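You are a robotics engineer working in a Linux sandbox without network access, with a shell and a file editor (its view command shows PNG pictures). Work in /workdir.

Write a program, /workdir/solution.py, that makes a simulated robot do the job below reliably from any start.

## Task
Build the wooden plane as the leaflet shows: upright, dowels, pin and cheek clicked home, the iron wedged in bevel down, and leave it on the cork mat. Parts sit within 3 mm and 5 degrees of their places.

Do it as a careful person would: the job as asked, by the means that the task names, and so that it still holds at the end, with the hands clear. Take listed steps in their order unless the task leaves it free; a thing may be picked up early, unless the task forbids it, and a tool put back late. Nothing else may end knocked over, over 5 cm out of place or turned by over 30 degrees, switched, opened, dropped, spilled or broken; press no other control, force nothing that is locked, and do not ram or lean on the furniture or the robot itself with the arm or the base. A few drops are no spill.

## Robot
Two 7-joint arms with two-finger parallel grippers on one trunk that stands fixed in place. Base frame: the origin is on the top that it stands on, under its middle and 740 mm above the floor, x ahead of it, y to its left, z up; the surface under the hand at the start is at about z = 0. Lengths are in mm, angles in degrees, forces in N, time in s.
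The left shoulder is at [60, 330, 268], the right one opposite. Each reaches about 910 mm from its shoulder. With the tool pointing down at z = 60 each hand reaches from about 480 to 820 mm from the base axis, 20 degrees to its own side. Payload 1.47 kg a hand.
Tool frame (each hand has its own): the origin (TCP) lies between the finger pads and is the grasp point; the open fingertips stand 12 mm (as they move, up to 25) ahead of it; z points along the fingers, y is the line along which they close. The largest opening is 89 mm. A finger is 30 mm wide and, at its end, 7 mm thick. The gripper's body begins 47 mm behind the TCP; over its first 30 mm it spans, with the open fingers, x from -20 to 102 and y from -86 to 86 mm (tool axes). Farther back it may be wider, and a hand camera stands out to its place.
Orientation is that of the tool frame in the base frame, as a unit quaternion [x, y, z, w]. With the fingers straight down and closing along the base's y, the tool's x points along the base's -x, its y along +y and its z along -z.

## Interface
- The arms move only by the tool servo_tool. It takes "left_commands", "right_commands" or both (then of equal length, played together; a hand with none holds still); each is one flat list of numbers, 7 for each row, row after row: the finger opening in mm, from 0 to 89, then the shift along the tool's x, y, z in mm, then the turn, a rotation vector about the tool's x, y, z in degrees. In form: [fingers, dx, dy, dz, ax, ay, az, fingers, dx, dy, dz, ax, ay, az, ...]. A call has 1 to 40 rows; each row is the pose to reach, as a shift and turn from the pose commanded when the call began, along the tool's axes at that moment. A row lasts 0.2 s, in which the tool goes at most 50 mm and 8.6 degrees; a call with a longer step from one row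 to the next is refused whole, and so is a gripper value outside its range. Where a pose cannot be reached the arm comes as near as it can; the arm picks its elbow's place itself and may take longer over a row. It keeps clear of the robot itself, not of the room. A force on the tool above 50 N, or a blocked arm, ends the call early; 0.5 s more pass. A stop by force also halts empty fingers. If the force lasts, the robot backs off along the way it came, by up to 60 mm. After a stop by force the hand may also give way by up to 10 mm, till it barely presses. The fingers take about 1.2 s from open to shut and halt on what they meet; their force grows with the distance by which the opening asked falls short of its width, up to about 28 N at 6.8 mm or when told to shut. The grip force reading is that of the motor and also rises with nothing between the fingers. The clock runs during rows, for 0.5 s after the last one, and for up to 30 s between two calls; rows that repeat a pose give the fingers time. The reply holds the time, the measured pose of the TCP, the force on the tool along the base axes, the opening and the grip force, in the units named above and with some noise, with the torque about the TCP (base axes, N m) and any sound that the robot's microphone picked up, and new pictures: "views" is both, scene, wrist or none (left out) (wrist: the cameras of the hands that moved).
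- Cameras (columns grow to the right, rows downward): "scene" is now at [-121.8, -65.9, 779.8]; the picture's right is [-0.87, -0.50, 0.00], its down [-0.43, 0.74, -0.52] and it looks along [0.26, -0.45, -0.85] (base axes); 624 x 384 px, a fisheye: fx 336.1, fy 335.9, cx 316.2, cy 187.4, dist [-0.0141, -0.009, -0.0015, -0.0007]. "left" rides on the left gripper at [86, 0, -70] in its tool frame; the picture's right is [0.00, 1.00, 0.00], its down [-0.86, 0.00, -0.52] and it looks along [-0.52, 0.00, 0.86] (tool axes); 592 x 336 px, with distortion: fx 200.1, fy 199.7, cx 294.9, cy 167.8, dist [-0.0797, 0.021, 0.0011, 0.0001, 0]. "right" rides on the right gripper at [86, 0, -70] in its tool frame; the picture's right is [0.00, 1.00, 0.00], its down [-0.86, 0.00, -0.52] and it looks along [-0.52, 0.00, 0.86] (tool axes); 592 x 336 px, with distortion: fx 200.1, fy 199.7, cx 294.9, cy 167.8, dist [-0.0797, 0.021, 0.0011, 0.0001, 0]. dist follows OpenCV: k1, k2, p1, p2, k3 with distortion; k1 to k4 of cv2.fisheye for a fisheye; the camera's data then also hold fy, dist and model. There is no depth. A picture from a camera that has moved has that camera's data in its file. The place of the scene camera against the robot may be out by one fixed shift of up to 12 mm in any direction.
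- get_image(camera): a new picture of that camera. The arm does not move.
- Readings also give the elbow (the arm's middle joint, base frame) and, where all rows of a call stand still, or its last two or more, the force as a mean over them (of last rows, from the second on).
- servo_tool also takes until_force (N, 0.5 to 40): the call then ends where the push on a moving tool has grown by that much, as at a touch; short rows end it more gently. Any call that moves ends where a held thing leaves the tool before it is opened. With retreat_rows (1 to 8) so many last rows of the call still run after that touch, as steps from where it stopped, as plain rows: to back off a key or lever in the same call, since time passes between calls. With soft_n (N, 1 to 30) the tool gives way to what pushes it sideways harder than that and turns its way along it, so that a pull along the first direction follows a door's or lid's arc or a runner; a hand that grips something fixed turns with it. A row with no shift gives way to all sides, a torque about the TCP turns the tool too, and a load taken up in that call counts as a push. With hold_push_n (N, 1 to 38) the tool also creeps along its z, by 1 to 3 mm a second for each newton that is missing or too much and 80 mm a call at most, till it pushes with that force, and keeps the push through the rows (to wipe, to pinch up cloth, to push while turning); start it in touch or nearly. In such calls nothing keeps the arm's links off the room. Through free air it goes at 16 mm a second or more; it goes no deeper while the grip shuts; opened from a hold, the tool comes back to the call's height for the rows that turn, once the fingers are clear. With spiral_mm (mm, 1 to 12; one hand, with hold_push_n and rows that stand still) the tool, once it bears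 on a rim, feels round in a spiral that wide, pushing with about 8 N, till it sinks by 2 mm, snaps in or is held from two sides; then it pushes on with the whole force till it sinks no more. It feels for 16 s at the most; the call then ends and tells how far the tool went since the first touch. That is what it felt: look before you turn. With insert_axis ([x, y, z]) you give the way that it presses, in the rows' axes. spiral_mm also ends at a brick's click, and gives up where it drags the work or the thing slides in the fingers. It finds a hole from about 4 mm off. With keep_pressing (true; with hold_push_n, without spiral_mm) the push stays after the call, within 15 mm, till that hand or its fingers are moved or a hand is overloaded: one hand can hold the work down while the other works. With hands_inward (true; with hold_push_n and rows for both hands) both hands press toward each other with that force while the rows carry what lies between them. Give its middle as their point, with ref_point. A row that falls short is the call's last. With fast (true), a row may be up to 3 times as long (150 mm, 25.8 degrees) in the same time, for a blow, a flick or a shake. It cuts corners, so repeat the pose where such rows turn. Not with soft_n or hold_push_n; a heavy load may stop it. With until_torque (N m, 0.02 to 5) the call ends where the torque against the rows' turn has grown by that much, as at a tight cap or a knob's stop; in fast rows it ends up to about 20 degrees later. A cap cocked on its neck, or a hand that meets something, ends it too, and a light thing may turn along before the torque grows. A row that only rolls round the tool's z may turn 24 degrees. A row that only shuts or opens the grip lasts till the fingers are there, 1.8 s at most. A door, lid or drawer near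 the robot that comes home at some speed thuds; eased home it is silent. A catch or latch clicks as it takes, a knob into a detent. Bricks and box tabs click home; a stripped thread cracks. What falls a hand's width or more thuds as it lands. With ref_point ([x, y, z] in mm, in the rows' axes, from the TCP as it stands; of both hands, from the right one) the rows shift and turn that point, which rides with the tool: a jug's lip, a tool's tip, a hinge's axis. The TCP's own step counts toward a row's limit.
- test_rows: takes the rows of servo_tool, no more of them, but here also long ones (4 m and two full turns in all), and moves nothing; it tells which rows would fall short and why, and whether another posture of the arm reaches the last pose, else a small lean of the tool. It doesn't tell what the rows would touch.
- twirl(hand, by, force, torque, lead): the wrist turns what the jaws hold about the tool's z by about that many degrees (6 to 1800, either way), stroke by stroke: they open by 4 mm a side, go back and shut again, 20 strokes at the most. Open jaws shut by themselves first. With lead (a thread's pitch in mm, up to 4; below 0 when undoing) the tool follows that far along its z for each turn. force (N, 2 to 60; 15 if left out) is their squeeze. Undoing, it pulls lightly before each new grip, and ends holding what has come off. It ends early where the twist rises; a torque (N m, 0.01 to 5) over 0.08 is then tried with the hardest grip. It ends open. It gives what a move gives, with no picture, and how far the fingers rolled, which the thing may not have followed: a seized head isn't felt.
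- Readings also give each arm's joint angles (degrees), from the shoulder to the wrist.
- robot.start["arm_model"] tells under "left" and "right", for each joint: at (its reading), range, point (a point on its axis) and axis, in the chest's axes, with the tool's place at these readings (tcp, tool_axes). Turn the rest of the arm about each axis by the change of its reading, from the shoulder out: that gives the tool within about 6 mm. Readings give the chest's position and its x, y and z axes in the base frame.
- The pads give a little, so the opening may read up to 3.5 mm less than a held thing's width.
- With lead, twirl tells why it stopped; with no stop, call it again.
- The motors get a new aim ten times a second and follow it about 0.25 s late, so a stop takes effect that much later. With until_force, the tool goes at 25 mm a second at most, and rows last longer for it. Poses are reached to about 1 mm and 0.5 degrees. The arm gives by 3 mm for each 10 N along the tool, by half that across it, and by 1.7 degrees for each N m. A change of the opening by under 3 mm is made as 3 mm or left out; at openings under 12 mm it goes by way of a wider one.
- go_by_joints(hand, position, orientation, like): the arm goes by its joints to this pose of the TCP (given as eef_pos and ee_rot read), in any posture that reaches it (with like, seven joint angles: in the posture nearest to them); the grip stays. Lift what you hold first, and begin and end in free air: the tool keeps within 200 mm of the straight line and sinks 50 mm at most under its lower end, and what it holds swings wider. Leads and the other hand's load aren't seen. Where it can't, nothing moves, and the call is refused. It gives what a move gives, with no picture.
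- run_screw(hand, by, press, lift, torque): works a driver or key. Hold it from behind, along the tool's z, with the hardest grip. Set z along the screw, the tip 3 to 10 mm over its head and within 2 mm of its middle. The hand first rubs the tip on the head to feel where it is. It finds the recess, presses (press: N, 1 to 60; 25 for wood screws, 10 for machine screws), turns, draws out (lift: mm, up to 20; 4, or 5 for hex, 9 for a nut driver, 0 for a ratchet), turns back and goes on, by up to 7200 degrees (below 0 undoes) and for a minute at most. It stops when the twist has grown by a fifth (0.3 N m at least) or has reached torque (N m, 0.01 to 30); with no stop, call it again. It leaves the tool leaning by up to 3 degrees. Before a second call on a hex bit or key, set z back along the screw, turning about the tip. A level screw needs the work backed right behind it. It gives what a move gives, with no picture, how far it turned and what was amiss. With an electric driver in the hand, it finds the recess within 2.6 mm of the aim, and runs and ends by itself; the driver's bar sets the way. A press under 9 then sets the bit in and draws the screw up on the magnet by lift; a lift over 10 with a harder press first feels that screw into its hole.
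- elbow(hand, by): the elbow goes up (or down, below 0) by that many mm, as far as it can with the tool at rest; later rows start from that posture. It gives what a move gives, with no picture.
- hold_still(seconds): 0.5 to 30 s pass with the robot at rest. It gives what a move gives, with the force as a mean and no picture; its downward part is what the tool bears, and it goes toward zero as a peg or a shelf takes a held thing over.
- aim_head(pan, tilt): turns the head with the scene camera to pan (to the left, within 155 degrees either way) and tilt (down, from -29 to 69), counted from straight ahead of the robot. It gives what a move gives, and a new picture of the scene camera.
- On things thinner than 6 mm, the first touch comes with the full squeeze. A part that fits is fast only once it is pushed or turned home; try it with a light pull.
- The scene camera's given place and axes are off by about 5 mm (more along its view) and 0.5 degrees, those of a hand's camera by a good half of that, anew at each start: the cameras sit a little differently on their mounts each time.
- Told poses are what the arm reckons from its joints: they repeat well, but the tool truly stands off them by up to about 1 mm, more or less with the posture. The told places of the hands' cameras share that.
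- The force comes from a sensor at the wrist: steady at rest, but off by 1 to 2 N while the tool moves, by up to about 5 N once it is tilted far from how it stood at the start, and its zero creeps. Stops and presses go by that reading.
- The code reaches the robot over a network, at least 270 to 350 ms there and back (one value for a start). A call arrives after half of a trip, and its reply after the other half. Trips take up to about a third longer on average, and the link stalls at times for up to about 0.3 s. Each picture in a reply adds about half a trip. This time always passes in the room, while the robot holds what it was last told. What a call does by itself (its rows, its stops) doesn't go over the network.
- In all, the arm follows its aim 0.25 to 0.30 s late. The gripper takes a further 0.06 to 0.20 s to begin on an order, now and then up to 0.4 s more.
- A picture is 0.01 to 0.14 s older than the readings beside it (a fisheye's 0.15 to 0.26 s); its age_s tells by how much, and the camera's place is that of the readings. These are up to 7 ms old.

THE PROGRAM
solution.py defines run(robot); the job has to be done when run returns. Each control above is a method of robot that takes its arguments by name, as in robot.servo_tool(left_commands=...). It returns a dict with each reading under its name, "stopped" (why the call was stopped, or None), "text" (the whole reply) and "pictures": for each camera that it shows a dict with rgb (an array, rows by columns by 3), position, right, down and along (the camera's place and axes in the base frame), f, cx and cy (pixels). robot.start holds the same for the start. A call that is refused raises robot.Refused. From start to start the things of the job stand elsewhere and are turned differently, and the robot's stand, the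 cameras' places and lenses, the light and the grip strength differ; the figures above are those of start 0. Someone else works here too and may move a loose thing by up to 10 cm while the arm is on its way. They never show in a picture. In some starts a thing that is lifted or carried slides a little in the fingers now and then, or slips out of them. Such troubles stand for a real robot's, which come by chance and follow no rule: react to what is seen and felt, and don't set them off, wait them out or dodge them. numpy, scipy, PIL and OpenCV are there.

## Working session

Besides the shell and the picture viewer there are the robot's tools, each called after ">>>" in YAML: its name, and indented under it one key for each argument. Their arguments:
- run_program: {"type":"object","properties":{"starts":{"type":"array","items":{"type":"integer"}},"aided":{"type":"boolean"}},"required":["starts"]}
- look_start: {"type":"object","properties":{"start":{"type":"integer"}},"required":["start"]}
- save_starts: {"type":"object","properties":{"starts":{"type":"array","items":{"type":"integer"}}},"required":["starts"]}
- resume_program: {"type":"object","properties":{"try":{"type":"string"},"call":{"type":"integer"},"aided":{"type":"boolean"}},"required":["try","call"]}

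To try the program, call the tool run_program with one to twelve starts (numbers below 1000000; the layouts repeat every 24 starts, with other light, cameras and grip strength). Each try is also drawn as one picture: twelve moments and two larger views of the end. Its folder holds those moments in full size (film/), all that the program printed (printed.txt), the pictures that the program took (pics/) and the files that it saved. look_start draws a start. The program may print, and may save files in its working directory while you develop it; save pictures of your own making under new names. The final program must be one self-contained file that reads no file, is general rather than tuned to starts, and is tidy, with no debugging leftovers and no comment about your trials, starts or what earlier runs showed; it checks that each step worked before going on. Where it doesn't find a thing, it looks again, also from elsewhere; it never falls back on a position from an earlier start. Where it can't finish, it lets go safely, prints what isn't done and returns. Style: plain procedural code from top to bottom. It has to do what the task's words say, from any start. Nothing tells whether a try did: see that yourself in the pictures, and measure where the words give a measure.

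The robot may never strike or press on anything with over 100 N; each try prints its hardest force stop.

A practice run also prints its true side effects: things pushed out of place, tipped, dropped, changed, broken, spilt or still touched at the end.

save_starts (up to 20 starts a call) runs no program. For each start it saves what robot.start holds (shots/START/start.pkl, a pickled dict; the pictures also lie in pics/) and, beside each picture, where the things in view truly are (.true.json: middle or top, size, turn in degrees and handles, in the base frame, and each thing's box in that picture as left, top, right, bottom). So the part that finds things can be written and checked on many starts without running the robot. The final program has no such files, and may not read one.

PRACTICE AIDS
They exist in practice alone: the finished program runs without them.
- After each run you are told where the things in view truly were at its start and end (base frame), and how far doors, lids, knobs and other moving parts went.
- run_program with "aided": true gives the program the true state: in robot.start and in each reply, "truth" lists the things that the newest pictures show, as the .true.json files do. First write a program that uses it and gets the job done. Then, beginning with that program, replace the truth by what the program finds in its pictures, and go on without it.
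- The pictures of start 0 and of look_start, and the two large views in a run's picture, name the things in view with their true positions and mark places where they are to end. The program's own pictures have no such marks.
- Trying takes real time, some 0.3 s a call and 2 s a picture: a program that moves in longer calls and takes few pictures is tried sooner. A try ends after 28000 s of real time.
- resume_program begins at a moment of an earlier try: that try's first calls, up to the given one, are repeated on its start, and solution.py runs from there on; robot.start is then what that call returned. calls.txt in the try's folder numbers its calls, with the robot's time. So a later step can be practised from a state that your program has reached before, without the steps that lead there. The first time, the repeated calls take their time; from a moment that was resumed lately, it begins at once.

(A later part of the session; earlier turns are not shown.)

```bash
cd /workdir; cat src/20_cam.py src/30_holes.py src/40_outline.py
```

```text
# ---------------------------------------------------------------- the hand camera

def look():
    """A new picture of the hand camera, taken at rest."""
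    told = state["robot"].get_image(camera="right")["pictures"]["right"]
    pose = shift(*told["position"])
    pose[:3, :3] = np.array([told["right"], told["down"], told["along"]], float).T
    return develop({"rgb": np.asarray(told["rgb"], np.float32), "told": pose, "tool": state["tool"],
                    "lens": np.array([told["f"], told["fy"], told["cx"], told["cy"]], float),
                    "dist": np.array(told["dist"], float), "width": state["width"]})


def develop(picture):
    """Adds the tint of each pixel, and a mask of the pixels that the hand itself does not cover."""
    logs = np.log(cv2.GaussianBlur(picture["rgb"], (0, 0), 0.7) + 4)
    tint = np.dstack([logs[..., 0] - logs[..., 1], logs[..., 1] - logs[..., 2]])
    if "blue" not in state:
        bluest = np.median(tint[tint.sum(-1) < np.percentile(tint.sum(-1), 15)], 0)
        state["blue"] = np.median(tint[np.linalg.norm(tint - bluest, axis=-1) < 0.1], 0)
    picture["tint"] = tint - state["blue"]
    picture["clear"] = np.pad(np.ones(np.array(tint.shape[:2]) - 4, np.float32), 2)
    picture["clear"][int(project(picture, apply(picture["tool"], [38, 0, -52]))[1]) - 2:] = 0
    half, tip = picture["width"] / 2, tip_ahead(picture["width"])
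    profiles = [[(half - 1, tip + 1), (half + 8, tip + 1), (half - 1, tip - 45), (half + 16, tip - 45)],
                [(half - 1, tip - 40), (half + 22, tip - 36), (min(half, 20) - 1, -52), (half + 36, -52)]]
    for profile, side in itertools.product(profiles, (-1, 1)):
        picture = masked(picture, apply(picture["tool"], [(x, side * y, z) for x in (-17, 18) for y, z in profile]))
    return picture


def masked(picture, corners):
    """The picture with a convex solid taken out of its clear pixels."""
    hull = cv2.convexHull(project(picture, corners).astype(np.int32))
    clear = cv2.fillConvexPoly(picture["clear"].copy(), hull, 0)
    return {**picture, "clear": cv2.polylines(clear, [hull], True, 0, 4)}


def camera_pose(picture, mount=None):
    mount = state["mount"] if mount is None else mount
    return picture["told"] @ shift(*mount[:3]) @ turn(*mount[3:])


def project(picture, points, mount=None):
    """The pixels of points in the base frame; those outside the lens' field land far off."""
    local = apply(inverse(camera_pose(picture, mount)), points)
    depth = np.maximum(local[..., 2], 1e-3)
    x, y = np.clip(local[..., 0] / depth, -3, 3), np.clip(local[..., 1] / depth, -3, 3)
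    k1, k2, p1, p2, k3 = picture["dist"]
    r2 = x * x + y * y
    radial = 1 + k1 * r2 + k2 * r2 ** 2 + k3 * r2 ** 3
    fx, fy, cx, cy = picture["lens"]
    return np.stack([fx * (x * radial + 2 * p1 * x * y + p2 * (r2 + 2 * x * x)) + cx,
                     fy * (y * radial + p1 * (r2 + 2 * y * y) + 2 * p2 * x * y) + cy], -1)


def sample(image, pixels):
    """The image's values at pixels of any shape; 0 outside of it."""
    pixels = np.asarray(pixels, np.float32)
    grid = pixels.reshape(-1, pixels.shape[-2], 2)
    values = cv2.remap(image, grid[..., 0], grid[..., 1], cv2.INTER_LINEAR)
    return values.reshape(pixels.shape[:-1] + image.shape[2:])


def plane_grid(pose, half_x, half_y, step):
    """Points of a regular grid in the x-y plane of a pose, with y along the rows."""
    x, y = np.meshgrid(np.arange(-half_x, half_x + 1e-6, step), np.arange(-half_y, half_y + 1e-6, step))
    return apply(pose, np.stack([x, y, np.zeros_like(x)], -1))


def likeness(picture, name):
    """For each pixel, from 0 to 1, how much its tint is that of the named thing."""
    if name == "wedge":
        return np.clip((picture["tint"][..., 0] - 0.85) / 0.15, 0, 1).astype(np.float32)
    if name == "pin":
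        return np.clip((picture["tint"] @ [-1, 1] - 0.28) / 0.12, 0, 1).astype(np.float32)
    if name in ("body", "upright"):
        return np.max([likeness(picture, part) for part in ("cherry", "heel", "walnut")], axis=0)
    tint = np.array(TINTS[name], np.float32)
    spread = 0.05 + 0.09 * np.linalg.norm(tint)
    return np.exp(-(np.linalg.norm(picture["tint"] - tint, axis=-1) / spread) ** 4 / 2).astype(np.float32)


def share(picture, name, points):
    """How much of the points is in view, and how much of that has the named thing's tint."""
    pixels = project(picture, points)
    clear = sample(picture["clear"], pixels)
    return float(clear.mean()), float((sample(likeness(picture, name), pixels) * clear).sum() / (clear.sum() + 1e-6))


def inner_points(outline, height, inset=3.0):
    """Points spread over the inside of an outline."""
    outline = np.array(outline, np.float32)
    (x0, y0), (x1, y1) = outline.min(0), outline.max(0)
    return np.array([(x, y, height) for x in np.arange(x0, x1, 3.0) for y in np.arange(y0, y1, 3.0)
                     if cv2.pointPolygonTest(outline, (float(x), float(y)), True) >= inset])


# ---------------------------------------------------------------- parts with holes

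def hole_centre(picture, pose, radius):
    """The middle of a dark hole near the origin of pose, in that pose's x-y plane, or None."""
    red = np.ascontiguousarray(picture["rgb"][..., 0])
    pixel = np.linalg.norm(pose[:3, 3] - picture["told"][:3, 3]) / picture["lens"][0]
    rim = radius + 1.2 + 1.2 * pixel
    local = plane_grid(np.eye(4), rim + 2, rim + 2, 0.4)
    distance = np.linalg.norm(local, axis=-1)
    for _ in range(6):
        patch = sample(red, project(picture, apply(pose, local)))
        ring = patch[(distance > rim) & (distance < rim + 2)]
        light, dark = np.median(ring), np.percentile(patch[distance < radius], 15)
        if dark > 0.6 * light - 2:
            return None
        weight = np.clip((0.75 * light + 0.25 * dark - patch) / (0.5 * (light - dark)), 0, 1) * (distance < rim)
        miss = (local * weight[..., None]).sum((0, 1)) / weight.sum()
        pose = pose @ shift(*miss)
    seen = np.sqrt(weight.sum() * 0.16 / np.pi)
    if abs(seen - radius) > 0.9 + 0.3 * pixel or np.percentile(ring, 4) < 0.55 * light or np.linalg.norm(miss) > 0.2:
        return None
    return pose[:3, 3]


def holes_at(picture, height, near, reach):
    """All holes in wood that the picture shows at this height, within reach of near."""
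    grid = plane_grid(shift(near[0], near[1], height), reach, reach, 1.0)
    view = sample(picture["rgb"], project(picture, grid))
    red = cv2.GaussianBlur(view[..., 0], (0, 0), 1.0)
    distance = np.hypot(*np.mgrid[-9:10, -9:10])
    ring = cv2.erode(red, ((distance > 7.4) & (distance < 8.6)).astype(np.uint8))
    darkness = (cv2.GaussianBlur(red, (0, 0), 1.5) + 2) / (ring + 1e-3)
    warm = cv2.blur(view[..., 0], (17, 17)) > 1.15 * cv2.blur(view[..., 2], (17, 17))
    lowest = (darkness == cv2.erode(darkness, np.ones((9, 9), np.uint8))) & (darkness < 0.75) & warm
    holes = []
    for point in grid[lowest]:
        centre = hole_centre(picture, shift(*point), 4.5)
        if centre is not None and all(np.linalg.norm(centre - other) > 4 for other in holes):
            holes.append(centre)
    return np.array(holes).reshape(-1, 3)


def align(model, seen, height):
    """The flat pose that best lays the model's points on the seen ones."""
    model, seen = model[:, 0] + 1j * model[:, 1], seen[:, 0] + 1j * seen[:, 1]
    spin = np.vdot(model - model.mean(), seen - seen.mean())
    origin = seen.mean() - model.mean() * spin / abs(spin)
    return flat(origin.real, origin.imag, height, np.degrees(np.angle(spin)))


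def hole_patterns(holes, pattern, slack):
    """Flat poses that lay the pattern on the holes, each with its (pattern index, hole) pairs."""
    found = {}
    for (i, j), (a, b) in itertools.product(itertools.combinations(range(len(pattern)), 2),
                                            itertools.permutations(range(len(holes)), 2)):
        if abs(np.linalg.norm(pattern[i] - pattern[j]) - np.linalg.norm(holes[a] - holes[b])) > 2 * slack:
            continue
        pose = align(pattern[[i, j]], holes[[a, b]], 0)
        gaps = np.linalg.norm(apply(pose, np.c_[pattern, np.zeros(len(pattern))])[:, None, :2] - holes[:, :2], axis=-1)
        pairs = tuple((k, int(gaps[k].argmin())) for k in range(len(pattern)) if gaps[k].min() < 1.5 * slack)
        if len(pairs) >= 2:
            found[pairs] = align(pattern[[k for k, _ in pairs]], holes[[h for _, h in pairs]], 0)
    return [(pose, [(k, holes[h]) for k, h in pairs]) for pairs, pose in found.items()]


def find_wood(picture, name, near, reach, foot, slack=1.2):
    """A wooden part lying at height foot: its pose and the holes seen of it, or None."""
    part = WOOD[name]
    holes = holes_at(picture, foot + part["thick"], near, reach)
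    face = inner_points(part["outline"], part["thick"])
    best, best_score = None, 0.0
    for pose, pairs in hole_patterns(holes, HOLES[part["holes"]], slack):
        if len(pairs) >= min(3, len(part["holes"])):
            in_view, alike = share(picture, name, apply(raised(pose, foot), face))
            score = alike + 0.05 * len(pairs)
            if in_view > 0.5 and alike > (0.3 if len(pairs) > 3 else 0.6) and score > best_score:
                best, best_score = (raised(pose, foot), pairs), score
    return best


def fit_mount(sightings, pose):
    """Fits the camera's mount to the cherry cheek's holes as (picture, hole, pixel); gives the miss in pixels."""
    def misses(values):
        part = flat(values[6], values[7], pose[2, 3], values[8])
        gaps = [project(picture, apply(part, [*HOLES[hole], 9]), values[:6]) - pixel
                for picture, hole, pixel in sightings]
        return np.r_[np.concatenate(gaps), 0.2 * values[:6] / [4, 4, 4, 0.4, 0.4, 0.4]]

    fit = least_squares(misses, np.r_[state["mount"], pose[:2, 3], yaw_of(pose)], loss="soft_l1", f_scale=0.4)
    state["mount"] = fit.x[:6]
    return float(np.sqrt(np.mean(fit.fun[:-6] ** 2)))


# ---------------------------------------------------------------- things by their outlines

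def silhouette(picture, corners, pose):
    """Points along the outline that a convex solid shows, and their outward directions in the picture."""
    local = apply(inverse(camera_pose(picture)) @ pose, corners)
    rays = local[:, :2] / np.maximum(local[:, 2:], 1.0)
    hull = corners[cv2.convexHull(rays.astype(np.float32), returnPoints=False)[:, 0]]
    points, ahead = [], []
    for start, end in zip(hull, np.roll(hull, -1, 0)):
        count = int(np.ceil(np.linalg.norm(end - start) / 2.5))
        points += [start + (end - start) * (k + 0.5) / count for k in range(count)]
        ahead += [unit(end - start)] * count
    points = np.array(points)
    along = project(picture, apply(pose, points + ahead)) - project(picture, apply(pose, points))
    along /= np.linalg.norm(along, axis=1, keepdims=True) + 1e-9
    return points, np.c_[along[:, 1], -along[:, 0]]


def hidden(points, eye, corners):
    """Which of the points a convex solid hides from the eye."""
    planes = ConvexHull(corners).equations
    slope = (points - eye) @ planes[:, :3].T + 1e-9
    crossing = -(planes[:, :3] @ eye + planes[:, 3] + 0.3) / slope
    return np.where(slope < 0, crossing, 0).max(1) < np.where(slope > 0, crossing, 1).min(1).clip(max=1)


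def edges_near(picture, alike, pixels, normals, reach):
    """Where along each normal the thing's tint ends, in pixels, whether it clearly does, and whether it is in view."""
    steps = np.arange(-reach - 4, reach + 4.1, 0.5)
    lines = pixels[:, None] + steps[:, None] * normals[:, None]
    tint, colour = sample(alike, lines), sample(picture["rgb"], lines)
    places = np.arange(8, len(steps) - 8)
    fall = tint[:, places[:, None] - [3, 4, 5, 6]].mean(2) - tint[:, places[:, None] + [3, 4, 5, 6]].mean(2)
    best = places[(fall - 0.01 * np.abs(steps[places])).argmax(1)]
    rows, window = np.arange(len(pixels))[:, None], best[:, None] + np.arange(-4, 5)
    slope = np.square(colour[rows, window + 1] - colour[rows, window - 1]).sum(2) ** 2 + 1e-6
    clear = sample(picture["clear"], lines)[rows, window].min(1) > 0.9
    return (slope * steps[window]).sum(1) / slope.sum(1), clear & (fall.max(1) > 0.5), clear


def edges_seen(picture, alike, solids, pose, reach):
    """Rows of (point on the solids' outline, its normal in the picture, the edge's place along that), and how many could be seen."""
    found, in_view, eye = [], 0, apply(inverse(pose), picture["told"][:3, 3])
    for name, corners in solids:
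        points, normals = silhouette(picture, corners, pose)
        shown = ~np.any([hidden(points, eye, other) for _, other in solids], axis=0)
        pixels = project(picture, apply(pose, points))
        offsets, good, clear = edges_near(picture, alike[name], pixels, normals, reach)
        found.append(np.c_[points, normals, (pixels * normals).sum(1) + offsets][good & shown])
        in_view += np.sum(clear & shown)
    return np.vstack(found), in_view


def fit_outline(pictures, solids, pose, tilting=False):
    """Moves a pose till its solids, as (name, corners), lie on what is seen; also gives the share that fits."""
    def moved(values):
        return pose @ (shift(*values[:3]) @ turn(*values[3:]) if tilting else flat(*values[:2], 0, values[2]))

    def misses(values):
        gaps = [(project(picture, apply(moved(values), rows[:, :3])) * rows[:, 3:5]).sum(1) - rows[:, 5]
                for picture, rows in zip(pictures, found)]
        return np.r_[np.concatenate(gaps), 0.05 * values]

    count = 6 if tilting else 3
    alikes = [{name: likeness(picture, name) for name, _ in solids} for picture in pictures]
    for reach in (7, 4, 2, 2):
        found, in_view = zip(*(edges_seen(picture, alike, solids, pose, reach) for picture, alike in zip(pictures, alikes)))
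        if sum(map(len, found)) < 10:
            return pose, 0.0
        fit = least_squares(misses, np.zeros(count), loss="cauchy", f_scale=reach / 4)
        pose = moved(fit.x)
    return pose, float(np.sum(np.abs(fit.fun[:-count]) < 1) / sum(in_view))


def middle_of(outline):
    return np.r_[(np.min(outline, 0) + np.max(outline, 0)) / 2, 0.0]


def places_for(picture, name, outline, height, near, reach, count=2):
    """The flat poses, at height 0, in which an outline at that height best covers its tint, as (score, pose)."""
    step, middle = 3.0, middle_of(outline)
    outline = np.c_[outline, np.zeros(len(outline))] - middle
    size = int(np.linalg.norm(outline, axis=1).max() / step) + 4
    grid = plane_grid(shift(near[0], near[1], height), reach + size * step, reach + size * step, step)
    pixels = project(picture, grid)
    view = sample(picture["clear"], pixels) * (2 * sample(likeness(picture, name), pixels) - 1)
    yaws, scores = np.arange(-180, 180, 4.0), []
    for yaw in yaws:
        inside = np.zeros((2 * size + 1, 2 * size + 1), np.uint8)
        corners = apply(turn(z=yaw), outline)[:, :2] / step + size
        cv2.fillConvexPoly(inside, np.round(corners * 16).astype(np.int32), 1, shift=4)
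        rim = cv2.dilate(inside, np.ones((7, 7), np.uint8)) - inside
        scores.append(cv2.matchTemplate(view, (inside / inside.sum() - 0.5 * rim / rim.sum()).astype(np.float32),
                                        cv2.TM_CCORR))
    scores, places = np.array(scores), []
    for _ in range(count):
        k, row, column = np.unravel_index(scores.argmax(), scores.shape)
        if scores[k, row, column] > 0.3:
            places.append((float(scores[k, row, column]),
                           flat(*grid[row + size, column + size, :2], 0, yaws[k]) @ shift(*-middle)))
        scores[np.abs(wrap(yaws - yaws[k])) < 25, max(row - 8, 0):row + 9, max(column - 8, 0):column + 9] = -1
    return places
```

```bash
cd /workdir; cat src/50_find.py src/55_rod.py src/57_loose.py
```

```text
# ---------------------------------------------------------------- finding things

STAND = shift(0, 29, 0) @ turn(x=90)
BED = shift(20, 0, 0) @ turn(y=45)
MAT = prism(rectangle(128, 123), 0, MAT_TOP)
BLADES = {
    "iron": np.array([(x, y, z) for y in (-19, 19) for x, z in ((-62, 0), (-62, 4), (55, 0), (62, 4))], float),
    "wedge": np.array([(x, y, z) for y in (-19, 19) for x, z in ((-45, 0), (-45, 19), (45, 0), (45, 2))], float),
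}


def wood_solid(name, foot=0.0):
    return name, prism(WOOD[name]["outline"], foot, foot + WOOD[name]["thick"])


def shape_of(name):
    """A thing's solids, and the outline that it shows from above with that outline's height."""
    if name in WOOD:
        return [wood_solid(name)], WOOD[name]["outline"], WOOD[name]["thick"]
    if name == "block":
        return [(name, prism(rectangle(82, 22), 0, 24))], rectangle(82, 22), 24
    if name in BLADES:
        return [(name, BLADES[name])], rectangle(BLADES[name][:, 0].max(), 19), BLADES[name][:, 2].mean() * 2
    if name == "upright":
        return [(tint, apply(STAND, corners)) for tint, corners in state["built"]], rectangle(95, 29), 40
    top = max(corners[:, 2].max() for tint, corners in state["built"] if tint in WOOD)
    return state["built"], WOOD["cherry"]["outline"], (9 + top) / 2


def laid(name, pose):
    """A pose brought to the height of what the thing lies on there: the blades' rest, the mat or the table."""
    middle = apply(inverse(state["at"]["mat"]) @ pose, middle_of(shape_of(name)[1]))
    foot = REST_TOP if pose[2, 3] > REST_TOP - 1 else MAT_TOP if np.abs(middle[:2]).max() < 125 else 0.0
    return raised(pose, foot - pose[2, 3])


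def stamp_darkness(picture, pose):
    """How dark the marks are near the iron's end at -x, where the butt bears the maker's name."""
    patch = sample(picture["rgb"][..., 1].copy(), project(picture, plane_grid(pose @ shift(-51, 0, 4), 8, 13, 0.5)))
    lines = patch.mean(0)
    return float(1 - lines.min() / np.median(lines))


def on_holes(picture, pose, holes):
    """A pose shifted so that its empty holes, as points in its frame, lie on those that are seen."""
    places = [pose @ shift(*hole) for hole in holes]
    misses = [seen - place[:3, 3] for place in places if (seen := hole_centre(picture, place, 4.5)) is not None]
    log("   hole misses", np.array(misses)[:, :2].ravel() if misses else None)
    return shift(*np.median(misses, 0)) @ pose if misses else pose


def spot(picture, name, guess):
    """The exact pose of a thing that lies near a guess, or None."""
    solids, outline, top = shape_of(name)
    near = apply(guess, middle_of(outline))
    if state["held"]:
        picture = masked(picture, apply(picture["tool"], state["held"]["corners"]))
    if name in WOOD:
        found = find_wood(picture, name, near, 130, guess[2, 3])
        return found and found[0]
    starts = [guess] + [laid(name, raised(pose, foot)) for foot in ((REST_TOP, 0) if name in BLADES else [guess[2, 3]])
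                        for _, pose in places_for(picture, name, outline, foot + top, near, 120)]
    pose, fitting = max((fit_outline([picture], solids, start) for start in starts), key=lambda fit: fit[1])
    log("   spot", name, pose[:3, 3], "%.2f share %.2f" % (yaw_of(pose), fitting))
    if fitting < (0.6 if name in BLADES else 0.35):
        return None
    other_way = pose @ turn(z=180)
    if name == "iron" and stamp_darkness(picture, other_way) > stamp_darkness(picture, pose):
        return fit_outline([picture], solids, other_way)[0]
    if name == "block":
        empty = [(slot, 0, 24) for number, slot in enumerate(SLOTS) if number not in state["in block"]]
        return on_holes(picture, other_way if apart(pose, guess)[1] > 90 else pose, empty)
    if name == "body":
        return on_holes(picture, pose, [(*hole, 9) for hole in HOLES[len(solids) - 1:]])
    return pose


def survey(bearings):
    """Takes pictures of the table from points round the arm's column."""
    state["survey"] = []
    for bearing in bearings:
        travel(polar(bearing, 250 if abs(bearing) > 30 else 210, 240, 0, -10))
        state["survey"].append(look())


def guesses_for(name):
    """The likeliest places of a thing in the survey's pictures."""
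    _, outline, top = shape_of(name)
    places, guesses, foot = [], [], REST_TOP if name in BLADES else MAT_TOP / 2
    for picture in state["survey"]:
        places += places_for(picture, name, outline, foot + top, picture["tool"][:2, 3], 220)
    for _, pose in sorted(places, key=lambda place: -place[0]):
        middle = apply(pose, [middle_of(outline)])
        is_new = all(np.linalg.norm(middle - apply(other, middle_of(outline))) > 40 for other in guesses)
        if is_new and room_at(middle)[0] > 15 and np.linalg.norm(middle[0, :2] - COLUMN) < 480:
            guesses.append(laid(name, raised(pose, foot)))
    return guesses[:3]


def behind_mast(tool, height):
    """Whether the mast hides the place of a grip from the camera that hovers over it."""
    low, high = MAST[0]
    around = np.c_[tool[:2, 3] + ring(30, 8), np.full(8, tool[2, 3])]
    return hidden(around, apply(raised(tool, height), CAMERA), np.array(list(itertools.product(*zip(low, high))))).any()


def hover_over(pose, grips, target, height):
    """Brings the hand over the easiest grip that the arm reaches, and gives that grip, or None."""
    places = [pose] if target is None else [pose, target]
    costs = grip_costs(grips, places, 68) if len(grips) != 1 else np.zeros(1)
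    costs = costs + [30 * behind_mast(pose @ grip, height) for grip in grips]
    log("   costs", np.array(costs))
    for rank in np.argsort(costs)[:16]:
        grip, hover = grips[rank], raised(pose @ grips[rank], height)
        if (costs[rank] < 150 and room_at(apply(hover, hand_corners(state["opening"]))).min() > 3
                and all(reach_of(place @ grip) != "not at all" for place in places) and travel(hover, pose @ grip)):
            return grip
    return None


def search(name, grips, target, height):
    """Looks for a thing and hovers over it; gives its pose and a grip that also suits the target, or None."""
    state["opening"] = state["opening"] if state["held"] else 89
    guesses = [state["at"][name]] if name in state["at"] else guesses_for(name)
    for bearings in ((80, 45, 0, -45, -85), (-100, -65, -25, 25, 65), None):
        for guess in guesses:
            for _ in range(4):
                grip = hover_over(guess, grips, target, height)
                pose = None if grip is None else spot(look(), name, guess)
                if pose is None:
                    break
                log("   found", name, pose[:3, 3], "%.2f" % yaw_of(pose), truth_of(name, pose))
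                distance, angle = apart(pose, guess)
                guess = state["at"][name] = laid(name, pose)
                if distance < 12 and angle < 8 and abs(guess[2, 3] - pose[2, 3]) < 0.1:
                    return pose, grip
        if bearings:
            survey(bearings)
            guesses = guesses_for(name)
    return None


def drag(name):
    """Draws a wooden part that cannot be gripped where it lies toward easy reach, under the shut fingertips."""
    points = inner_points(WOOD[name]["outline"], WOOD[name]["thick"], 16)
    found = search(name, [pinch(*point, yaw, lean, 0) for point in points[[len(points) // 2, 0, -1]]
                          for lean in (0, -25, 25) for yaw in range(0, 360, 45)], None, 90)
    if found:
        tool = found[0] @ found[1]
        x, y = tool[:2, 3] - COLUMN
        bearing = np.clip(np.degrees(np.arctan2(y, x)), -90, 65)
        pull = (polar(bearing, 180 + 0.9 * abs(bearing), tool[2, 3]) - tool)[:3, 3]
        pull *= min(1.0, 70 / np.linalg.norm(pull))
        set_fingers(0)
        move(raised(tool, 15))
        if feel(raised(tool, -8), 6, 1):
            follow([state["aim"]] * 8 + between(state["aim"], shift(*pull) @ state["aim"], 4), hold_push_n=7)
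        move(raised(state["tool"], 90))
        state["at"][name] = shift(*pull) @ found[0]
    return bool(found)


def locate(name, grips, target=None, height=100.0):
    """Finds a thing, hovers over it, and gives its pose and a grip that also suits the target."""
    found = search(name, grips, target, height)
    if found is None and name in WOOD and drag(name):
        found = search(name, grips, target, height)
    if found is None:
        raise Setback(f"the {name} was not found within reach")
    return found


def find_surroundings():
    """Finds the leaflet's foot and the mat."""
    board = [(x, y + back, z) for x in (-LEAFLET_HALF, LEAFLET_HALF) for back in (0, 2)
             for y, z in ((0, 0), (LEAFLET_DEPTH, LEAFLET_HEIGHT))]
    for bearing in (0, 20, -20):
        travel(polar(bearing, 205, 270, 0, -15))
        picture = look()
        feet = places_for(picture, "leaflet", rectangle(LEAFLET_HALF, 5), 0, COLUMN + [320, 0], 180, 1)
        mats = places_for(picture, "cork", rectangle(125, 125), MAT_TOP, COLUMN + [105, 0], 120, 1)
        if feet and mats:
            foot, mat = feet[0][1], mats[0][1]
            foot = foot @ turn(z=0 if foot[0, 1] > 0 else 180) @ shift(0, -5, 0)
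            state["at"]["leaflet"] = fit_outline([picture], [("leaflet", np.array(board))], foot)[0]
            mat = mat @ turn(z=-90 * round(yaw_of(mat) / 90))
            state["at"]["mat"] = fit_outline([picture], [("cork", MAT)], mat)[0]
            return
    raise Setback("the leaflet and the mat were not found")


def calibrate():
    """Finds how the camera sits on its mount, from views of the cherry cheek's holes from five sides."""
    for _ in range(3):
        sightings, views, cheek = [], 0, None
        for x, y, z, yaw, lean in ((205, 0, 230, 180, 0), (200, -20, 110, -90, 0), (200, 70, 200, -90, 25),
                                   (200, -70, 200, 90, 25), (200, 20, 110, 90, 0)):
            travel(shift(COLUMN[0] + x, COLUMN[1] + y, z) @ down(yaw, lean))
            picture = look()
            found = find_wood(picture, "cherry", state["at"]["mat"][:2, 3], 220, MAT_TOP, 2.5)
            if found:
                cheek, views = found[0], views + 1
                sightings += [(picture, hole, project(picture, point)) for hole, point in found[1]]
        if views >= 3:
            miss = fit_mount(sightings, cheek)
            log("   mount", views, miss, state["mount"])
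            if miss < 0.45:
                state["at"]["cherry"] = cheek
                return
            state["mount"] = np.zeros(6)
    raise Setback("the cherry cheek was not seen well enough to check the camera on it")


# ---------------------------------------------------------------- a rod that has left the fingers

def rod_solid(number):
    name, radius = ("pin", 5) if number == 4 else ("dowel", 4)
    return name, prism(ring(radius, 16), 0, ROD)


def placed_solids(apart_from=None):
    """The solids, in the base frame, of the body, the block with its rods, and the parts that wait their turn."""
    body, block = "upright" if "upright" in state["at"] else "body", state["at"]["block"]
    things = [(state["at"][body], shape_of(body)[0]), (block, shape_of("block")[0])]
    things += [(block @ shift(SLOTS[number], 0, 8), [rod_solid(number)]) for number in state["in block"]]
    things += [(pose, shape_of(name)[0]) for name, pose in state["waiting"].items() if name != apart_from]
    return [(name, apply(pose, corners)) for pose, solids in things for name, corners in solids]


def depth_in(corners, points):
    """How deep each of the points lies in a convex solid; below 0 outside of it."""
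    planes = ConvexHull(corners).equations
    return -(points @ planes[:, :3].T + planes[:, 3]).max(-1)


def streaks(picture, name):
    """For each pixel, how much it looks like part of a thin thing of the named tint."""
    narrow, wide = (cv2.morphologyEx(likeness(picture, name), cv2.MORPH_OPEN,
                                     cv2.getStructuringElement(cv2.MORPH_ELLIPSE, (size, size))) for size in (3, 19))
    return np.clip(narrow - wide, 0, 1)


def along_axis(middle, axis):
    """The pose of a rod with this middle and axis: its origin is at the lower end and its y is level."""
    axis = axis if axis[2] >= 0 else -axis
    return (flat(*middle, np.degrees(np.arctan2(axis[1], axis[0]))) @ turn(y=np.degrees(np.arccos(min(axis[2], 1.0))))
            @ shift(0, 0, -ROD / 2))


def rod_in(pictures, number, near):
    """The pose of a loose rod that pictures from several sides show round a point, or None."""
    if len(pictures) < 2:
        return None
    name, solids = rod_solid(number)[0], placed_solids()
    for corners in [corners for other, corners in solids if other == name]:
        pictures = [masked(picture, corners) for picture in pictures]
    sharp = [streaks(picture, name) for picture in pictures]
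    soft = [cv2.GaussianBlur(streak, (0, 0), 2.5) for streak in sharp]

    def seen(maps, points):
        """The maps' values at the points, and where they are in view."""
        pixels = [project(picture, points) for picture in pictures]
        return (np.array([sample(values, at) for values, at in zip(maps, pixels)]),
                np.array([sample(picture["clear"], at) > 0.9 for picture, at in zip(pictures, pixels)]))

    def agreed(points):
        values, clear = seen(sharp, points)
        return np.where(clear, values, 1).min(0) * (clear.sum(0) >= 2) * (points[..., 2] > 0)

    space = np.vstack([plane_grid(shift(near[0], near[1], z), 140, 140, 2.5) for z in np.arange(4, 64, 4)])
    points = space[agreed(space) > 0.5]
    points = points[room_at(points) > np.where(points[:, 2] > 14, 10, 2)]
    points = points[np.all([depth_in(corners, points) < -2.5 for _, corners in solids], axis=0)]
    points = points[::len(points) // 1500 + 1]
    if len(points) == 0:
        return None
    axes = np.array([(turn(z=yaw) @ turn(y=tilt))[:3, 2] for tilt in range(0, 91, 10)
                     for yaw in np.linspace(0, 360, int(36 * np.sin(np.radians(tilt))) + 1, endpoint=False)])
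    steps = np.linspace(-26, 26, 14)[:, None]
    scores = np.array([agreed(points[:, None] + steps * axis).mean(1) for axis in axes])
    axis, point = np.unravel_index(scores.argmax(), scores.shape)
    line, wider = np.r_[points[point], 20 * axes[axis]], np.arange(-37.0, 38.0)[:, None]
    weights = seen(soft, line[:3] + wider * axes[axis])[1] * np.sign(ROD / 2 - np.abs(wider.T))
    line = minimize(lambda line: -np.sum(seen(soft, line[:3] + wider * unit(line[3:]))[0] * weights), line,
                    method="Nelder-Mead", options={"initial_simplex": line + np.vstack([np.zeros(6), 2 * np.eye(6)])}).x
    score = (scores.max() + agreed(line[:3] + steps * unit(line[3:])).mean()) / 2
    log("      rod", line[:3], unit(line[3:]), "%.2f" % score)
    return along_axis(line[:3], unit(line[3:])) if score > 0.72 else None


def views_round(point, height=110):
    """Pictures of a point of the table from up to three sides."""
    x, y = point[:2] - COLUMN
    bearing, radius = np.degrees(np.arctan2(y, x)), np.clip(np.hypot(x, y), 190, 420)
    views = [polar(bearing, radius, height, yaw, -10) for yaw in (-70, 0, 70)]
    return [look() for view in views if room_at(apply(view, hand_corners(89))).min() > 3 and travel(view)]


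def find_rod(number):
    """Looks for a loose rod where it left the fingers, then in its hole and its slot, then all over the table."""
    sockets = [state["at"]["body"] @ shift(*HOLES[number], 9), state["at"]["block"] @ shift(SLOTS[number], 0, 24)]
    state["opening"] = 89
    for place in [state["let go"], *sockets] + [polar(bearing, 260, 0) for bearing in (0, 35, 70, 100)]:
        pictures = views_round(place[:3, 3])
        rod = rod_in(pictures, number, place[:3, 3])
        if rod is not None:
            middle = apply(rod, [0, 0, ROD / 2])
            closer = rod_in(views_round(middle), number, middle) if np.linalg.norm((middle - place[:3, 3])[:2]) > 80 else None
            return rod if closer is None else closer
        if any(place is socket for socket in sockets) and pictures:
            if all(hole_centre(picture, place, 4.5) is None for picture in pictures):
                return place
    raise Setback("the rod that left the fingers was not found")


def tops_of_things(apart_from=None):
    """Points all over the tops of the things among which a part may have fallen."""
    solids = [corners for _, corners in placed_solids(apart_from)] + [apply(state["at"]["mat"], MAT)]
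    return np.vstack([inner_points(cv2.convexHull(corners[:, :2].astype(np.float32))[:, 0], corners[:, 2].max(), 0)
                      for corners in solids])


def free_of(tops, tools, opening):
    """Those of the tool poses in which the hand meets neither these tops nor the table."""
    half, tip, corners = opening / 2, tip_ahead(opening), hand_corners(opening)
    body, finger = corners[corners[:, 2] < 0], [(half, tip), (half + 8, tip), (half, -47), (half + 25, -47)]
    hand = [body] + [[(x, side * y, z) for x in (-17, 17) for y, z in finger] for side in (-1, 1)]
    return [tool for tool in tools if apply(tool, body)[:, 2].min() > 25
            and all(depth_in(part, apply(inverse(raised(tool, 2.5)), tops)).max() < 0 for part in hand)]


# ---------------------------------------------------------------- a larger part that has left the fingers

def patch_maps(picture, name):
    """Where large patches have the thing's tint, and how far each pixel lies from their rims (4 where unseen)."""
    disc, clear = cv2.getStructuringElement(cv2.MORPH_ELLIPSE, (5, 5)), (picture["clear"] > 0.9).astype(np.uint8)
    patch = (cv2.medianBlur(likeness(picture, name), 5) > 0.75).astype(np.uint8)
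    patch = cv2.morphologyEx(cv2.morphologyEx(patch, cv2.MORPH_OPEN, disc), cv2.MORPH_CLOSE, disc, iterations=2)
    rim = (cv2.dilate(patch, np.ones((3, 3), np.uint8)) - patch) * clear
    distance = np.minimum(cv2.distanceTransform(1 - rim, cv2.DIST_L2, 3), 10)
    return np.where(clear, patch, 0.6).astype(np.float32), np.where(clear, distance, 4).astype(np.float32)


def outline_misfit(pictures, maps, corners):
    """For each set of a convex solid's corners, how many pixels its outline lies off the patches on average."""
    misfit = np.maximum(-corners[..., 2].min(1) - 1, 0)
    for picture, (patch, distance) in zip(pictures, maps):
        pixels = project(picture, corners)
        hull = np.take_along_axis(pixels, (pixels @ ring(1, 24).T).argmax(1)[..., None], 1)
        sides = np.roll(hull, -1, 1) - hull
        lengths = np.linalg.norm(sides, axis=-1)
        off = np.mean([sample(distance - 4, hull + sides * along) + 4 for along in (0.1, 0.37, 0.63, 0.9)], 0)
        bare = 0.4 - sample(patch - 0.6, 0.7 * hull + 0.3 * pixels.mean(1, keepdims=True))
        misfit += ((off * lengths).sum(1) / (lengths.sum(1) + 1e-6) + 6 * bare.mean(1)) / len(pictures)
    return misfit


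def tumbled_pose(pictures, name, near):
    """The pose of a part that may lie any way round, from pictures of several sides round a point, or None."""
    if len(pictures) < 2:
        return None
    corners, chance = shape_of(name)[0][0][1], np.random.default_rng(0)
    for other, solid in placed_solids(name):
        if TINTS.get(other) == TINTS.get(name) and other in WOOD:
            pictures = [masked(picture, solid) for picture in pictures]
    maps, middle = [patch_maps(picture, name) for picture in pictures], corners.mean(0)
    space = np.vstack([plane_grid(shift(near[0], near[1], z), 200, 200, 4) for z in np.arange(2, 100, 5)])
    votes = np.array([sample(patch, project(picture, space)) for picture, (patch, _) in zip(pictures, maps)])
    points = space[(votes.min(0) > 0.5) & (votes.max(0) > 0.9)]
    points = points[room_at(points) > 5]
    if len(points) == 0:
        return None

    def judged(places, turns):
        misfit = outline_misfit(pictures, maps, places[:, None] + (corners - middle) @ turns.inv().as_matrix())
        return misfit + 10 * (turns.as_matrix()[:, 2, 2] < 0) * (name in ("walnut", "iron"))

    places, turns = chance.choice(points, 20000), Rotation.random(20000, chance)
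    best = np.argsort(judged(places, turns))[:200]
    for size in np.geomspace(1, 0.03, 40):
        parents, steps = np.repeat(best, 10), size * np.tile(np.linspace(0, 1, 10), len(best))[:, None]
        places = places[parents] + 12 * steps * chance.normal(size=(len(parents), 3))
        turns = Rotation.from_rotvec(0.4 * steps * chance.normal(size=(len(parents), 3))) * turns[parents]
        misfits = judged(places, turns)
        best = misfits.reshape(-1, 10).argmin(1) + 10 * np.arange(len(best))
    starts = []
    for k in best[np.argsort(misfits[best])]:
        start = shift(*places[k]) @ turn(*turns[k].as_rotvec(degrees=True))
        if len(starts) < 10 and all(max(apart(start, other)) > 15 for other in starts):
            starts.append(start)
    fits = [fit_outline(pictures, [(name, corners - middle)], start, True) for start in starts]
    pose, fitting = max(fits, key=lambda fit: fit[1])
    log("      tumbled", name, pose[:3, 3], "yaw %d tilt %d misfit %.2f rank %d" % (yaw_of(pose), np.degrees(np.arccos(pose[2, 2])), misfits.min(), np.argmax([f[1] for f in fits])) + str(np.sort([f[1] for f in fits])[::-1][:3]))
    return pose @ shift(*-middle) if fitting > 0.4 else None
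```

```bash
cd /workdir; cat dev/hook.py dev/build.sh dev/inject.py dev/sum.py dev/off.py; cat /tmp/t.py; ls; ls runs | tail -30
```

```text
# ---- development only
import pickle as _pk, os as _os, builtins as _bi
np.set_printoptions(precision=2,suppress=True,linewidth=200)
def log(*a):
    with open('log.txt','a') as f: _bi.print(*a,file=f)
_look=look
def look():
    import sys
    p=_look()
    state['n']=state.get('n',0)+1
    q={k:v for k,v in p.items() if k not in('tint','clear')}; q['blue']=state['blue']; q['rgb']=p['rgb'].astype(np.uint8); q['mount']=state['mount'].copy(); q['truth']=state.get('truth')
    f=sys._getframe(1); q['tag']=f.f_code.co_name+'<'+f.f_back.f_code.co_name
    q['known']={k:v for k,v in state.get('at',{}).items()}; q['held']=state['held']; q['in block']=set(state['in block']); q['step']=state.get('step'); q['built']=list(state.get('built',[]))
    _pk.dump(q,open('p%03d.pkl'%state['n'],'wb'))
    p['n']=state['n']
    log('   look',state['n'],q['tag'])
    return p
class _Spy:
    def __init__(s,r,k=0): s._r=r; s.start=r.start; s.Refused=r.Refused; s.k=k
    def __getattr__(s,name):
        fn=getattr(s._r,name)
        def call(**kw):
            import sys
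            f=sys._getframe(1); names=[]
            while f and len(names)<5 and f.f_code.co_name!='run':
                if f.f_code.co_name not in('follow','glide','<genexpr>','<listcomp>'): names.append(f.f_code.co_name)
                f=f.f_back
            s.k+=1
            try: r=fn(**kw)
            except Exception as e:
                log(s.k,name,'REFUSED',e); raise
            if r.get('truth'): state['truth']=r['truth']
            if 'right_eef_pos' in r:
                extra={k:v for k,v in r.items() if not k.startswith(('left','right','chest','head','stopped')) and k not in('text','time','stopped','truth','pictures')}
                st=(r['stopped'] or '').replace('(right hand)','')
                st='TOUCH' if 'as much as was asked' in st else st[:200]
                log(s.k,'<'.join(names[:3]),{k:round(float(v)) if isinstance(v,float) else v for k,v in kw.items() if k not in('right_commands','left_commands','position','orientation','like','hand')} or '','t%.0f'%r['time'],r['right_eef_pos'],'F',r['right_wrist_force'],'w',r['right_width'],'q',' '.join('%d'%v for v in r['right_joint angles']),st,extra or '')
            elif name=='test_rows' and 'fall short' in r['text']: log(s.k,'test',r['text'][:300].replace('\n',' '))
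            return r
        return call
_begin=begin
def begin(robot):
    _begin(_Spy(robot))
def dump(tag):
    d={k:v for k,v in state.items() if k not in('robot','reply','truth')}; d['k']=state['robot'].k
    d['survey']=[{**p,'rgb':p['rgb'].astype(np.uint8),'tint':None,'clear':None} for p in d.get('survey',[])]
    _pk.dump(d,open('state_%s.pkl'%tag,'wb')); log('== dump',tag,'after call',state['robot'].k)
def restore(robot,blob):
    import base64,zlib
    state.update(_pk.loads(zlib.decompress(base64.b64decode(blob)))); state['robot']=_Spy(robot,state['k'])
    state['survey']=[develop({**p,'rgb':p['rgb'].astype(np.float32)}) for p in state['survey']]
    aim=state['aim']; take_in(robot.start); state['aim']=aim
_NAMES={'cherry':'cherry plane cheek','body':'cherry plane cheek','upright':'cherry plane cheek','heel':'heel block','toe':'toe block','walnut':'walnut plane cheek','block':'dowel block','iron':'thick plane iron','wedge':'plane wedge'}
def truth_of(name,pose):
    for t in state.get('truth') or []:
        if t['name']==_NAMES[name]:
            m=np.array([0,24.5,0]) if name=='upright' else middle_of(shape_of(name)[1])
            return 'ERR %s %.1f'%((apply(pose,m)-t['centre'])[:2],wrap(yaw_of(pose)-t['yaw']))
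    return ''
def watch():
    out=[]
    for t in state.get('truth') or []:
        if 'centre' in t and t['name'] in list(_NAMES.values())+['plane dowel','brass cross pin'] and np.linalg.norm(np.array(t['centre'])-state['tool'][:3,3])<75:
            out.append('%s %s rel %s yaw %d tilt %d z %s'%(t['name'],t['centre'],np.array(t['centre'])-state['tool'][:3,3],t['yaw'],t['tilt'],t['foot_top_z']))
    log('   WATCH',' | '.join(out))
def watch_all():
    log('   ALL',' | '.join('%s %s yaw %d tilt %d z %s'%(t['name'],t['centre'],t['yaw'],t['tilt'],t['foot_top_z']) for t in state.get('truth') or [] if 'centre' in t and t['name'] in list(_NAMES.values())+['plane dowel','brass cross pin'] and np.linalg.norm(np.array(t['centre'])[:2]-state['tool'][:2,3])<130))
def run(robot):
    import traceback
    first=0
    if 'BLOB' in globals(): restore(robot,BLOB); first=state['step']+1
    else: begin(robot)
    try:
        for k in range(first,min(len(STEPS),globals().get('LAST',99)+1)):
            state['step']=k; log('==== STEP',k,STEPS[k][0])
            for attempt in range(globals().get('TRIES',8)):
                try:
                    if attempt: clear_hand()
                    STEPS[k][1](*STEPS[k][2:]); break
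                except Setback as e:
                    log('==== SETBACK',e); look(); watch_all(); dump('set%02d_%d'%(k,attempt))
            else: raise Setback('gave up')
            dump('%02d'%k)
        log('==== DONE'); travel(polar(0,210,200,0,-10)); look()
    except Exception:
        log('==== FAILED',traceback.format_exc()); look()
#!/bin/bash
# build.sh [state.pkl] [extra.py]
cd /workdir
cat src/[0-8]*.py dev/hook.py > solution.py
if [ -n "$1" ] && [ "$1" != "-" ]; then python -c "import zlib,base64;print('BLOB='+repr(base64.b64encode(zlib.compress(open('$1','rb').read())).decode()))" >> solution.py; fi
if [ -n "$2" ]; then cat $2 >> solution.py; fi
python -c "import ast;ast.parse(open('/workdir/solution.py').read())"

# test rig: opens the fingers at a random moment of a carry
_rng=np.random.default_rng()
_follow=follow; _grasp=grasp
def grasp(*a):
    g=_grasp(*a)
    import sys
    state['fuse']=None
    if state['step'] in DROPS and state['step'] not in state.setdefault('dropped steps',[]) and sys._getframe(1).f_code.co_name!='stand_rod':
        state['dropped steps'].append(state['step'])
        if _rng.random()<CHANCE: state['fuse']=int(_rng.integers(*DROPS[state['step']]))
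    return g
def follow(poses,rest=1,**options):
    if state['held'] and state.get('fuse') is not None and not options:
        poses=list(poses)
        if len(poses)>state['fuse']:
            k=min(state['fuse'],34); state['fuse']=None; w=state['held']['width']
            tail=(poses[k:k+2]+[poses[min(k+1,len(poses)-1)]]*3)[:5]
            rows=rows_for(poses[:k],state['aim'],state['opening'])+rows_for(tail[:3],state['aim'],w+12)+rows_for(tail[3:],state['aim'],state['opening'])
            take_in(state['robot'].servo_tool(right_commands=rows)); state['let go'],state['held']=state['tool'],None
            log('   INJECTED DROP',state['tool'][:3,3]); raise Setback('the part slipped out of the fingers')
        state['fuse']-=len(poses)
    return _follow(poses,rest,**options)
import sys,glob,re
for d in sorted(glob.glob('/workdir/runs/%s_*'%sys.argv[1]),key=lambda d:int(d.split('start')[-1])):
    try: L=open(d+'/log.txt').read().split('\n')
    except Exception: print(d,'no log'); continue
    ok=any('==== DONE' in l for l in L)
    step=0; pecks={}; notes=[]
    for l in L:
        if l.startswith('==== STEP'): step=int(l.split()[2])
        if l.startswith('   feed'): pecks[step]=pecks.get(step,0)+1
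        if 'SETBACK' in l: notes.append('%d:%s'%(step,l[13:]))
        if re.match(r'^(\S+\.)?\w*(Error|Refused|Exception)\b',l): notes.append(l[:150])
        if re.search('above 50|blocked|overload',l): notes.append('%d:STOP'%step)
    t=[l for l in L if re.search(r' t\d+ ',l)]
    print(d.split('/')[-1],'DONE' if ok else 'FAIL@%d'%step, re.search(r' (t\d+) ',t[-1]).group(1), 'pecks',{k:v for k,v in pecks.items() if v>1},'surveys',sum('look' in l and 'survey<locate' in l for l in L)//5, 'joints',sum(bool(re.match(r'\d+ take_posture<',l)) for l in L)//2, notes or '')
import glob,pickle,sys,numpy as np,cv2
for f in sorted(glob.glob('/workdir/src/[0-8]*.py')): exec(compile(open(f).read(),f,'exec'))
np.set_printoptions(precision=2,suppress=True,linewidth=170)
state['model']=pickle.load(open('/workdir/shots/0/start.pkl','rb'))['arm_model']['right']; state['chest']=np.array([0,0,268.]); state['mount']=np.zeros(6)
def loadp(run,n,mount=True):
    p=pickle.load(open(f'{run}/p{n:03d}.pkl','rb')); p['rgb']=p['rgb'].astype(np.float32)
    if mount:
        state['mount']=p['mount'][:6]
        if p.get('blue') is not None: state['blue']=p['blue']
    if mount and 'held' in p: state.update(held=p['held'],built=p['built'],at=dict(p['known']),**{'in block':p['in block']})
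    return develop(p)
def truth(start):
    import json
    T={}
    for c in ('scene','right','left'):
        for t in json.load(open(f'/workdir/shots/{start%24}/pics/000_{c}.true.json'))['things']: T[t['name']]=t
    return T
def bgr(p,gain=1.3,s=1):
    im=np.clip(p['rgb'][...,::-1]*gain,0,255).astype(np.uint8).copy()
    return cv2.resize(im,None,fx=s,fy=s,interpolation=cv2.INTER_CUBIC) if s!=1 else im
def dots(im,uv,s=1,c=(0,255,0),r=1):
    for u,v in np.reshape(uv,(-1,2)):
        if abs(u)<2000 and abs(v)<2000: cv2.circle(im,(int(round(((u+.5)*s-.5)*16)),int(round(((v+.5)*s-.5)*16))),int(r*16),c,-1,cv2.LINE_AA,4)
def tile(ims,cols,f='/tmp/m.png'):
    h=max(i.shape[0] for i in ims);w=max(i.shape[1] for i in ims)
    M=np.zeros((-(-len(ims)//cols)*h,cols*w,3),np.uint8)
    for k,i in enumerate(ims): M[(k//cols)*h:(k//cols)*h+i.shape[0],(k%cols)*w:(k%cols)*w+i.shape[1]]=i
    cv2.imwrite(f,M)
def hand_points(width):
    h=width/2
    pts=[(x,s*y,z) for s in(-1,1) for x,y,z in ((18,h+8,22),(-18,h+8,22),(20,h+42,-47),(-20,h+42,-47),(20,h+42,-77),(-20,h+42,-77),(102,25,-47),(105,25,-100),(38,55,-50),(-38,55,-50),(38,55,-130),(-38,55,-130))]
    pts+=[(46*np.cos(a),46*np.sin(a),z) for a in np.radians(np.arange(0,360,30)) for z in(-150,-220,-295)]
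    return np.array(pts)
def leaf_clear(t,P):
    L=inverse(flat(t['centre'][0],t['centre'][1],0,t['yaw'])); q=apply(L,P)
    face=(np.abs(q[:,1])-96.5+0.364*q[:,2])*0.94; end=np.abs(q[:,0])-210
    return np.min(np.where((face>0)&(end>0),np.hypot(face,end),np.maximum(face,end)))
def tp(t,c=(0,0)): return flat(t['centre'][0],t['centre'][1],0,t['yaw'])@shift(-c[0],-c[1],0)
def log(*a): print(*a)
state.update(at={},held=None,opening=89,**{'clear height':72,'in block':set()})
exec(open('/workdir/dev/off.py').read())
import re,time,os
N={'heel':'heel block','toe':'toe block','walnut':'walnut plane cheek','iron':'thick plane iron','wedge':'plane wedge'}
def log(*a): global last; last=a
cases=[]
for d in sorted(glob.glob('runs/048_*')):
    for part in open(d+'/log.txt').read().split('==== PART ')[1:]:
        ns=[int(v) for v in re.findall(r'look (\d+) views_round',part)]
        if ns: cases.append((d,part.split()[0],ns,None))
def one(c):
    d,name,ns,near=c
    pics=[loadp(d,n) for n in ns]; state['waiting']={}; near=pics[0]['tool'][:3,3]; state['at'].setdefault('block',shift(900,0,0))
    if name in('heel','toe'):
        o='toe' if name=='heel' else 'heel'; t=[t for p in pics for t in p['truth'] if t['name']==N[o]]
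        if t and t[-1]['tilt']<5: state['waiting'][o]=raised(flat(*t[-1]['centre'],t[-1]['yaw'])@shift(*-middle_of(WOOD[o]['outline'])),-20)
    t0=time.time(); pose=tumbled_pose(pics,name,near); dt=time.time()-t0
    T=[t for p in pics for t in p['truth'] if t['name']==N[name]]
    corners=shape_of(name)[0][0][1]; txt='%s %-6s n%d %.1fs %s'%(d[-7:],name,len(ns),dt,last[-1])
    if T and pose is not None:
        t=T[-1]; mid=apply(pose,(corners.min(0)+corners.max(0))/2)
        txt+=' | true yaw %d tilt %d err %s'%(t['yaw'],t['tilt'],(mid-t['centre']).round(1))
    elif T: txt+=' | NONE true %s tilt %d'%(T[-1]['centre'],T[-1]['tilt'])
    ims=[]
    for p in pics:
        im=bgr(p)
        if pose is not None: dots(im,project(p,apply(pose,silhouette(p,corners,pose)[0])),r=0.7)
        u,v=project(p,np.array(T[-1]['centre'] if T else near,float)).astype(int); u=np.clip(u,100,492); v=np.clip(v,100,236)
        ims.append(im[v-100:v+100,u-100:u+100].copy())
    im=np.hstack(ims); cv2.putText(im,d[-2:]+name,(2,12),0,0.45,(0,255,255),1)
    return txt,im
if __name__=='__main__':
    import multiprocessing as mp
    sel=[c for c in cases if len(sys.argv)<2 or any(a==c[1] or a==c[0][-2:]+c[1] for a in sys.argv[1:])]
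    with mp.Pool(os.cpu_count()) as P: R=P.map(one,sel)
    for t,_ in R: print(t)
    tile([i for _,i in R[:18]],3)
dev
lay.py
pics
runs
shots
solution.py
src
src_old
src_v2
src_v3
src_v4_pre
src_v5
start0
046_start38
046_start39
046_start40
046_start41
046_start42
046_start43
046_start44
046_start45
046_start46
046_start47
047_start0
047_start1
047_start10
047_start11
047_start2
047_start3
047_start4
047_start5
047_start6
047_start7
047_start8
047_start9
048_start12
048_start13
048_start14
048_start15
048_start16
048_start17
048_start18
048_start19
```

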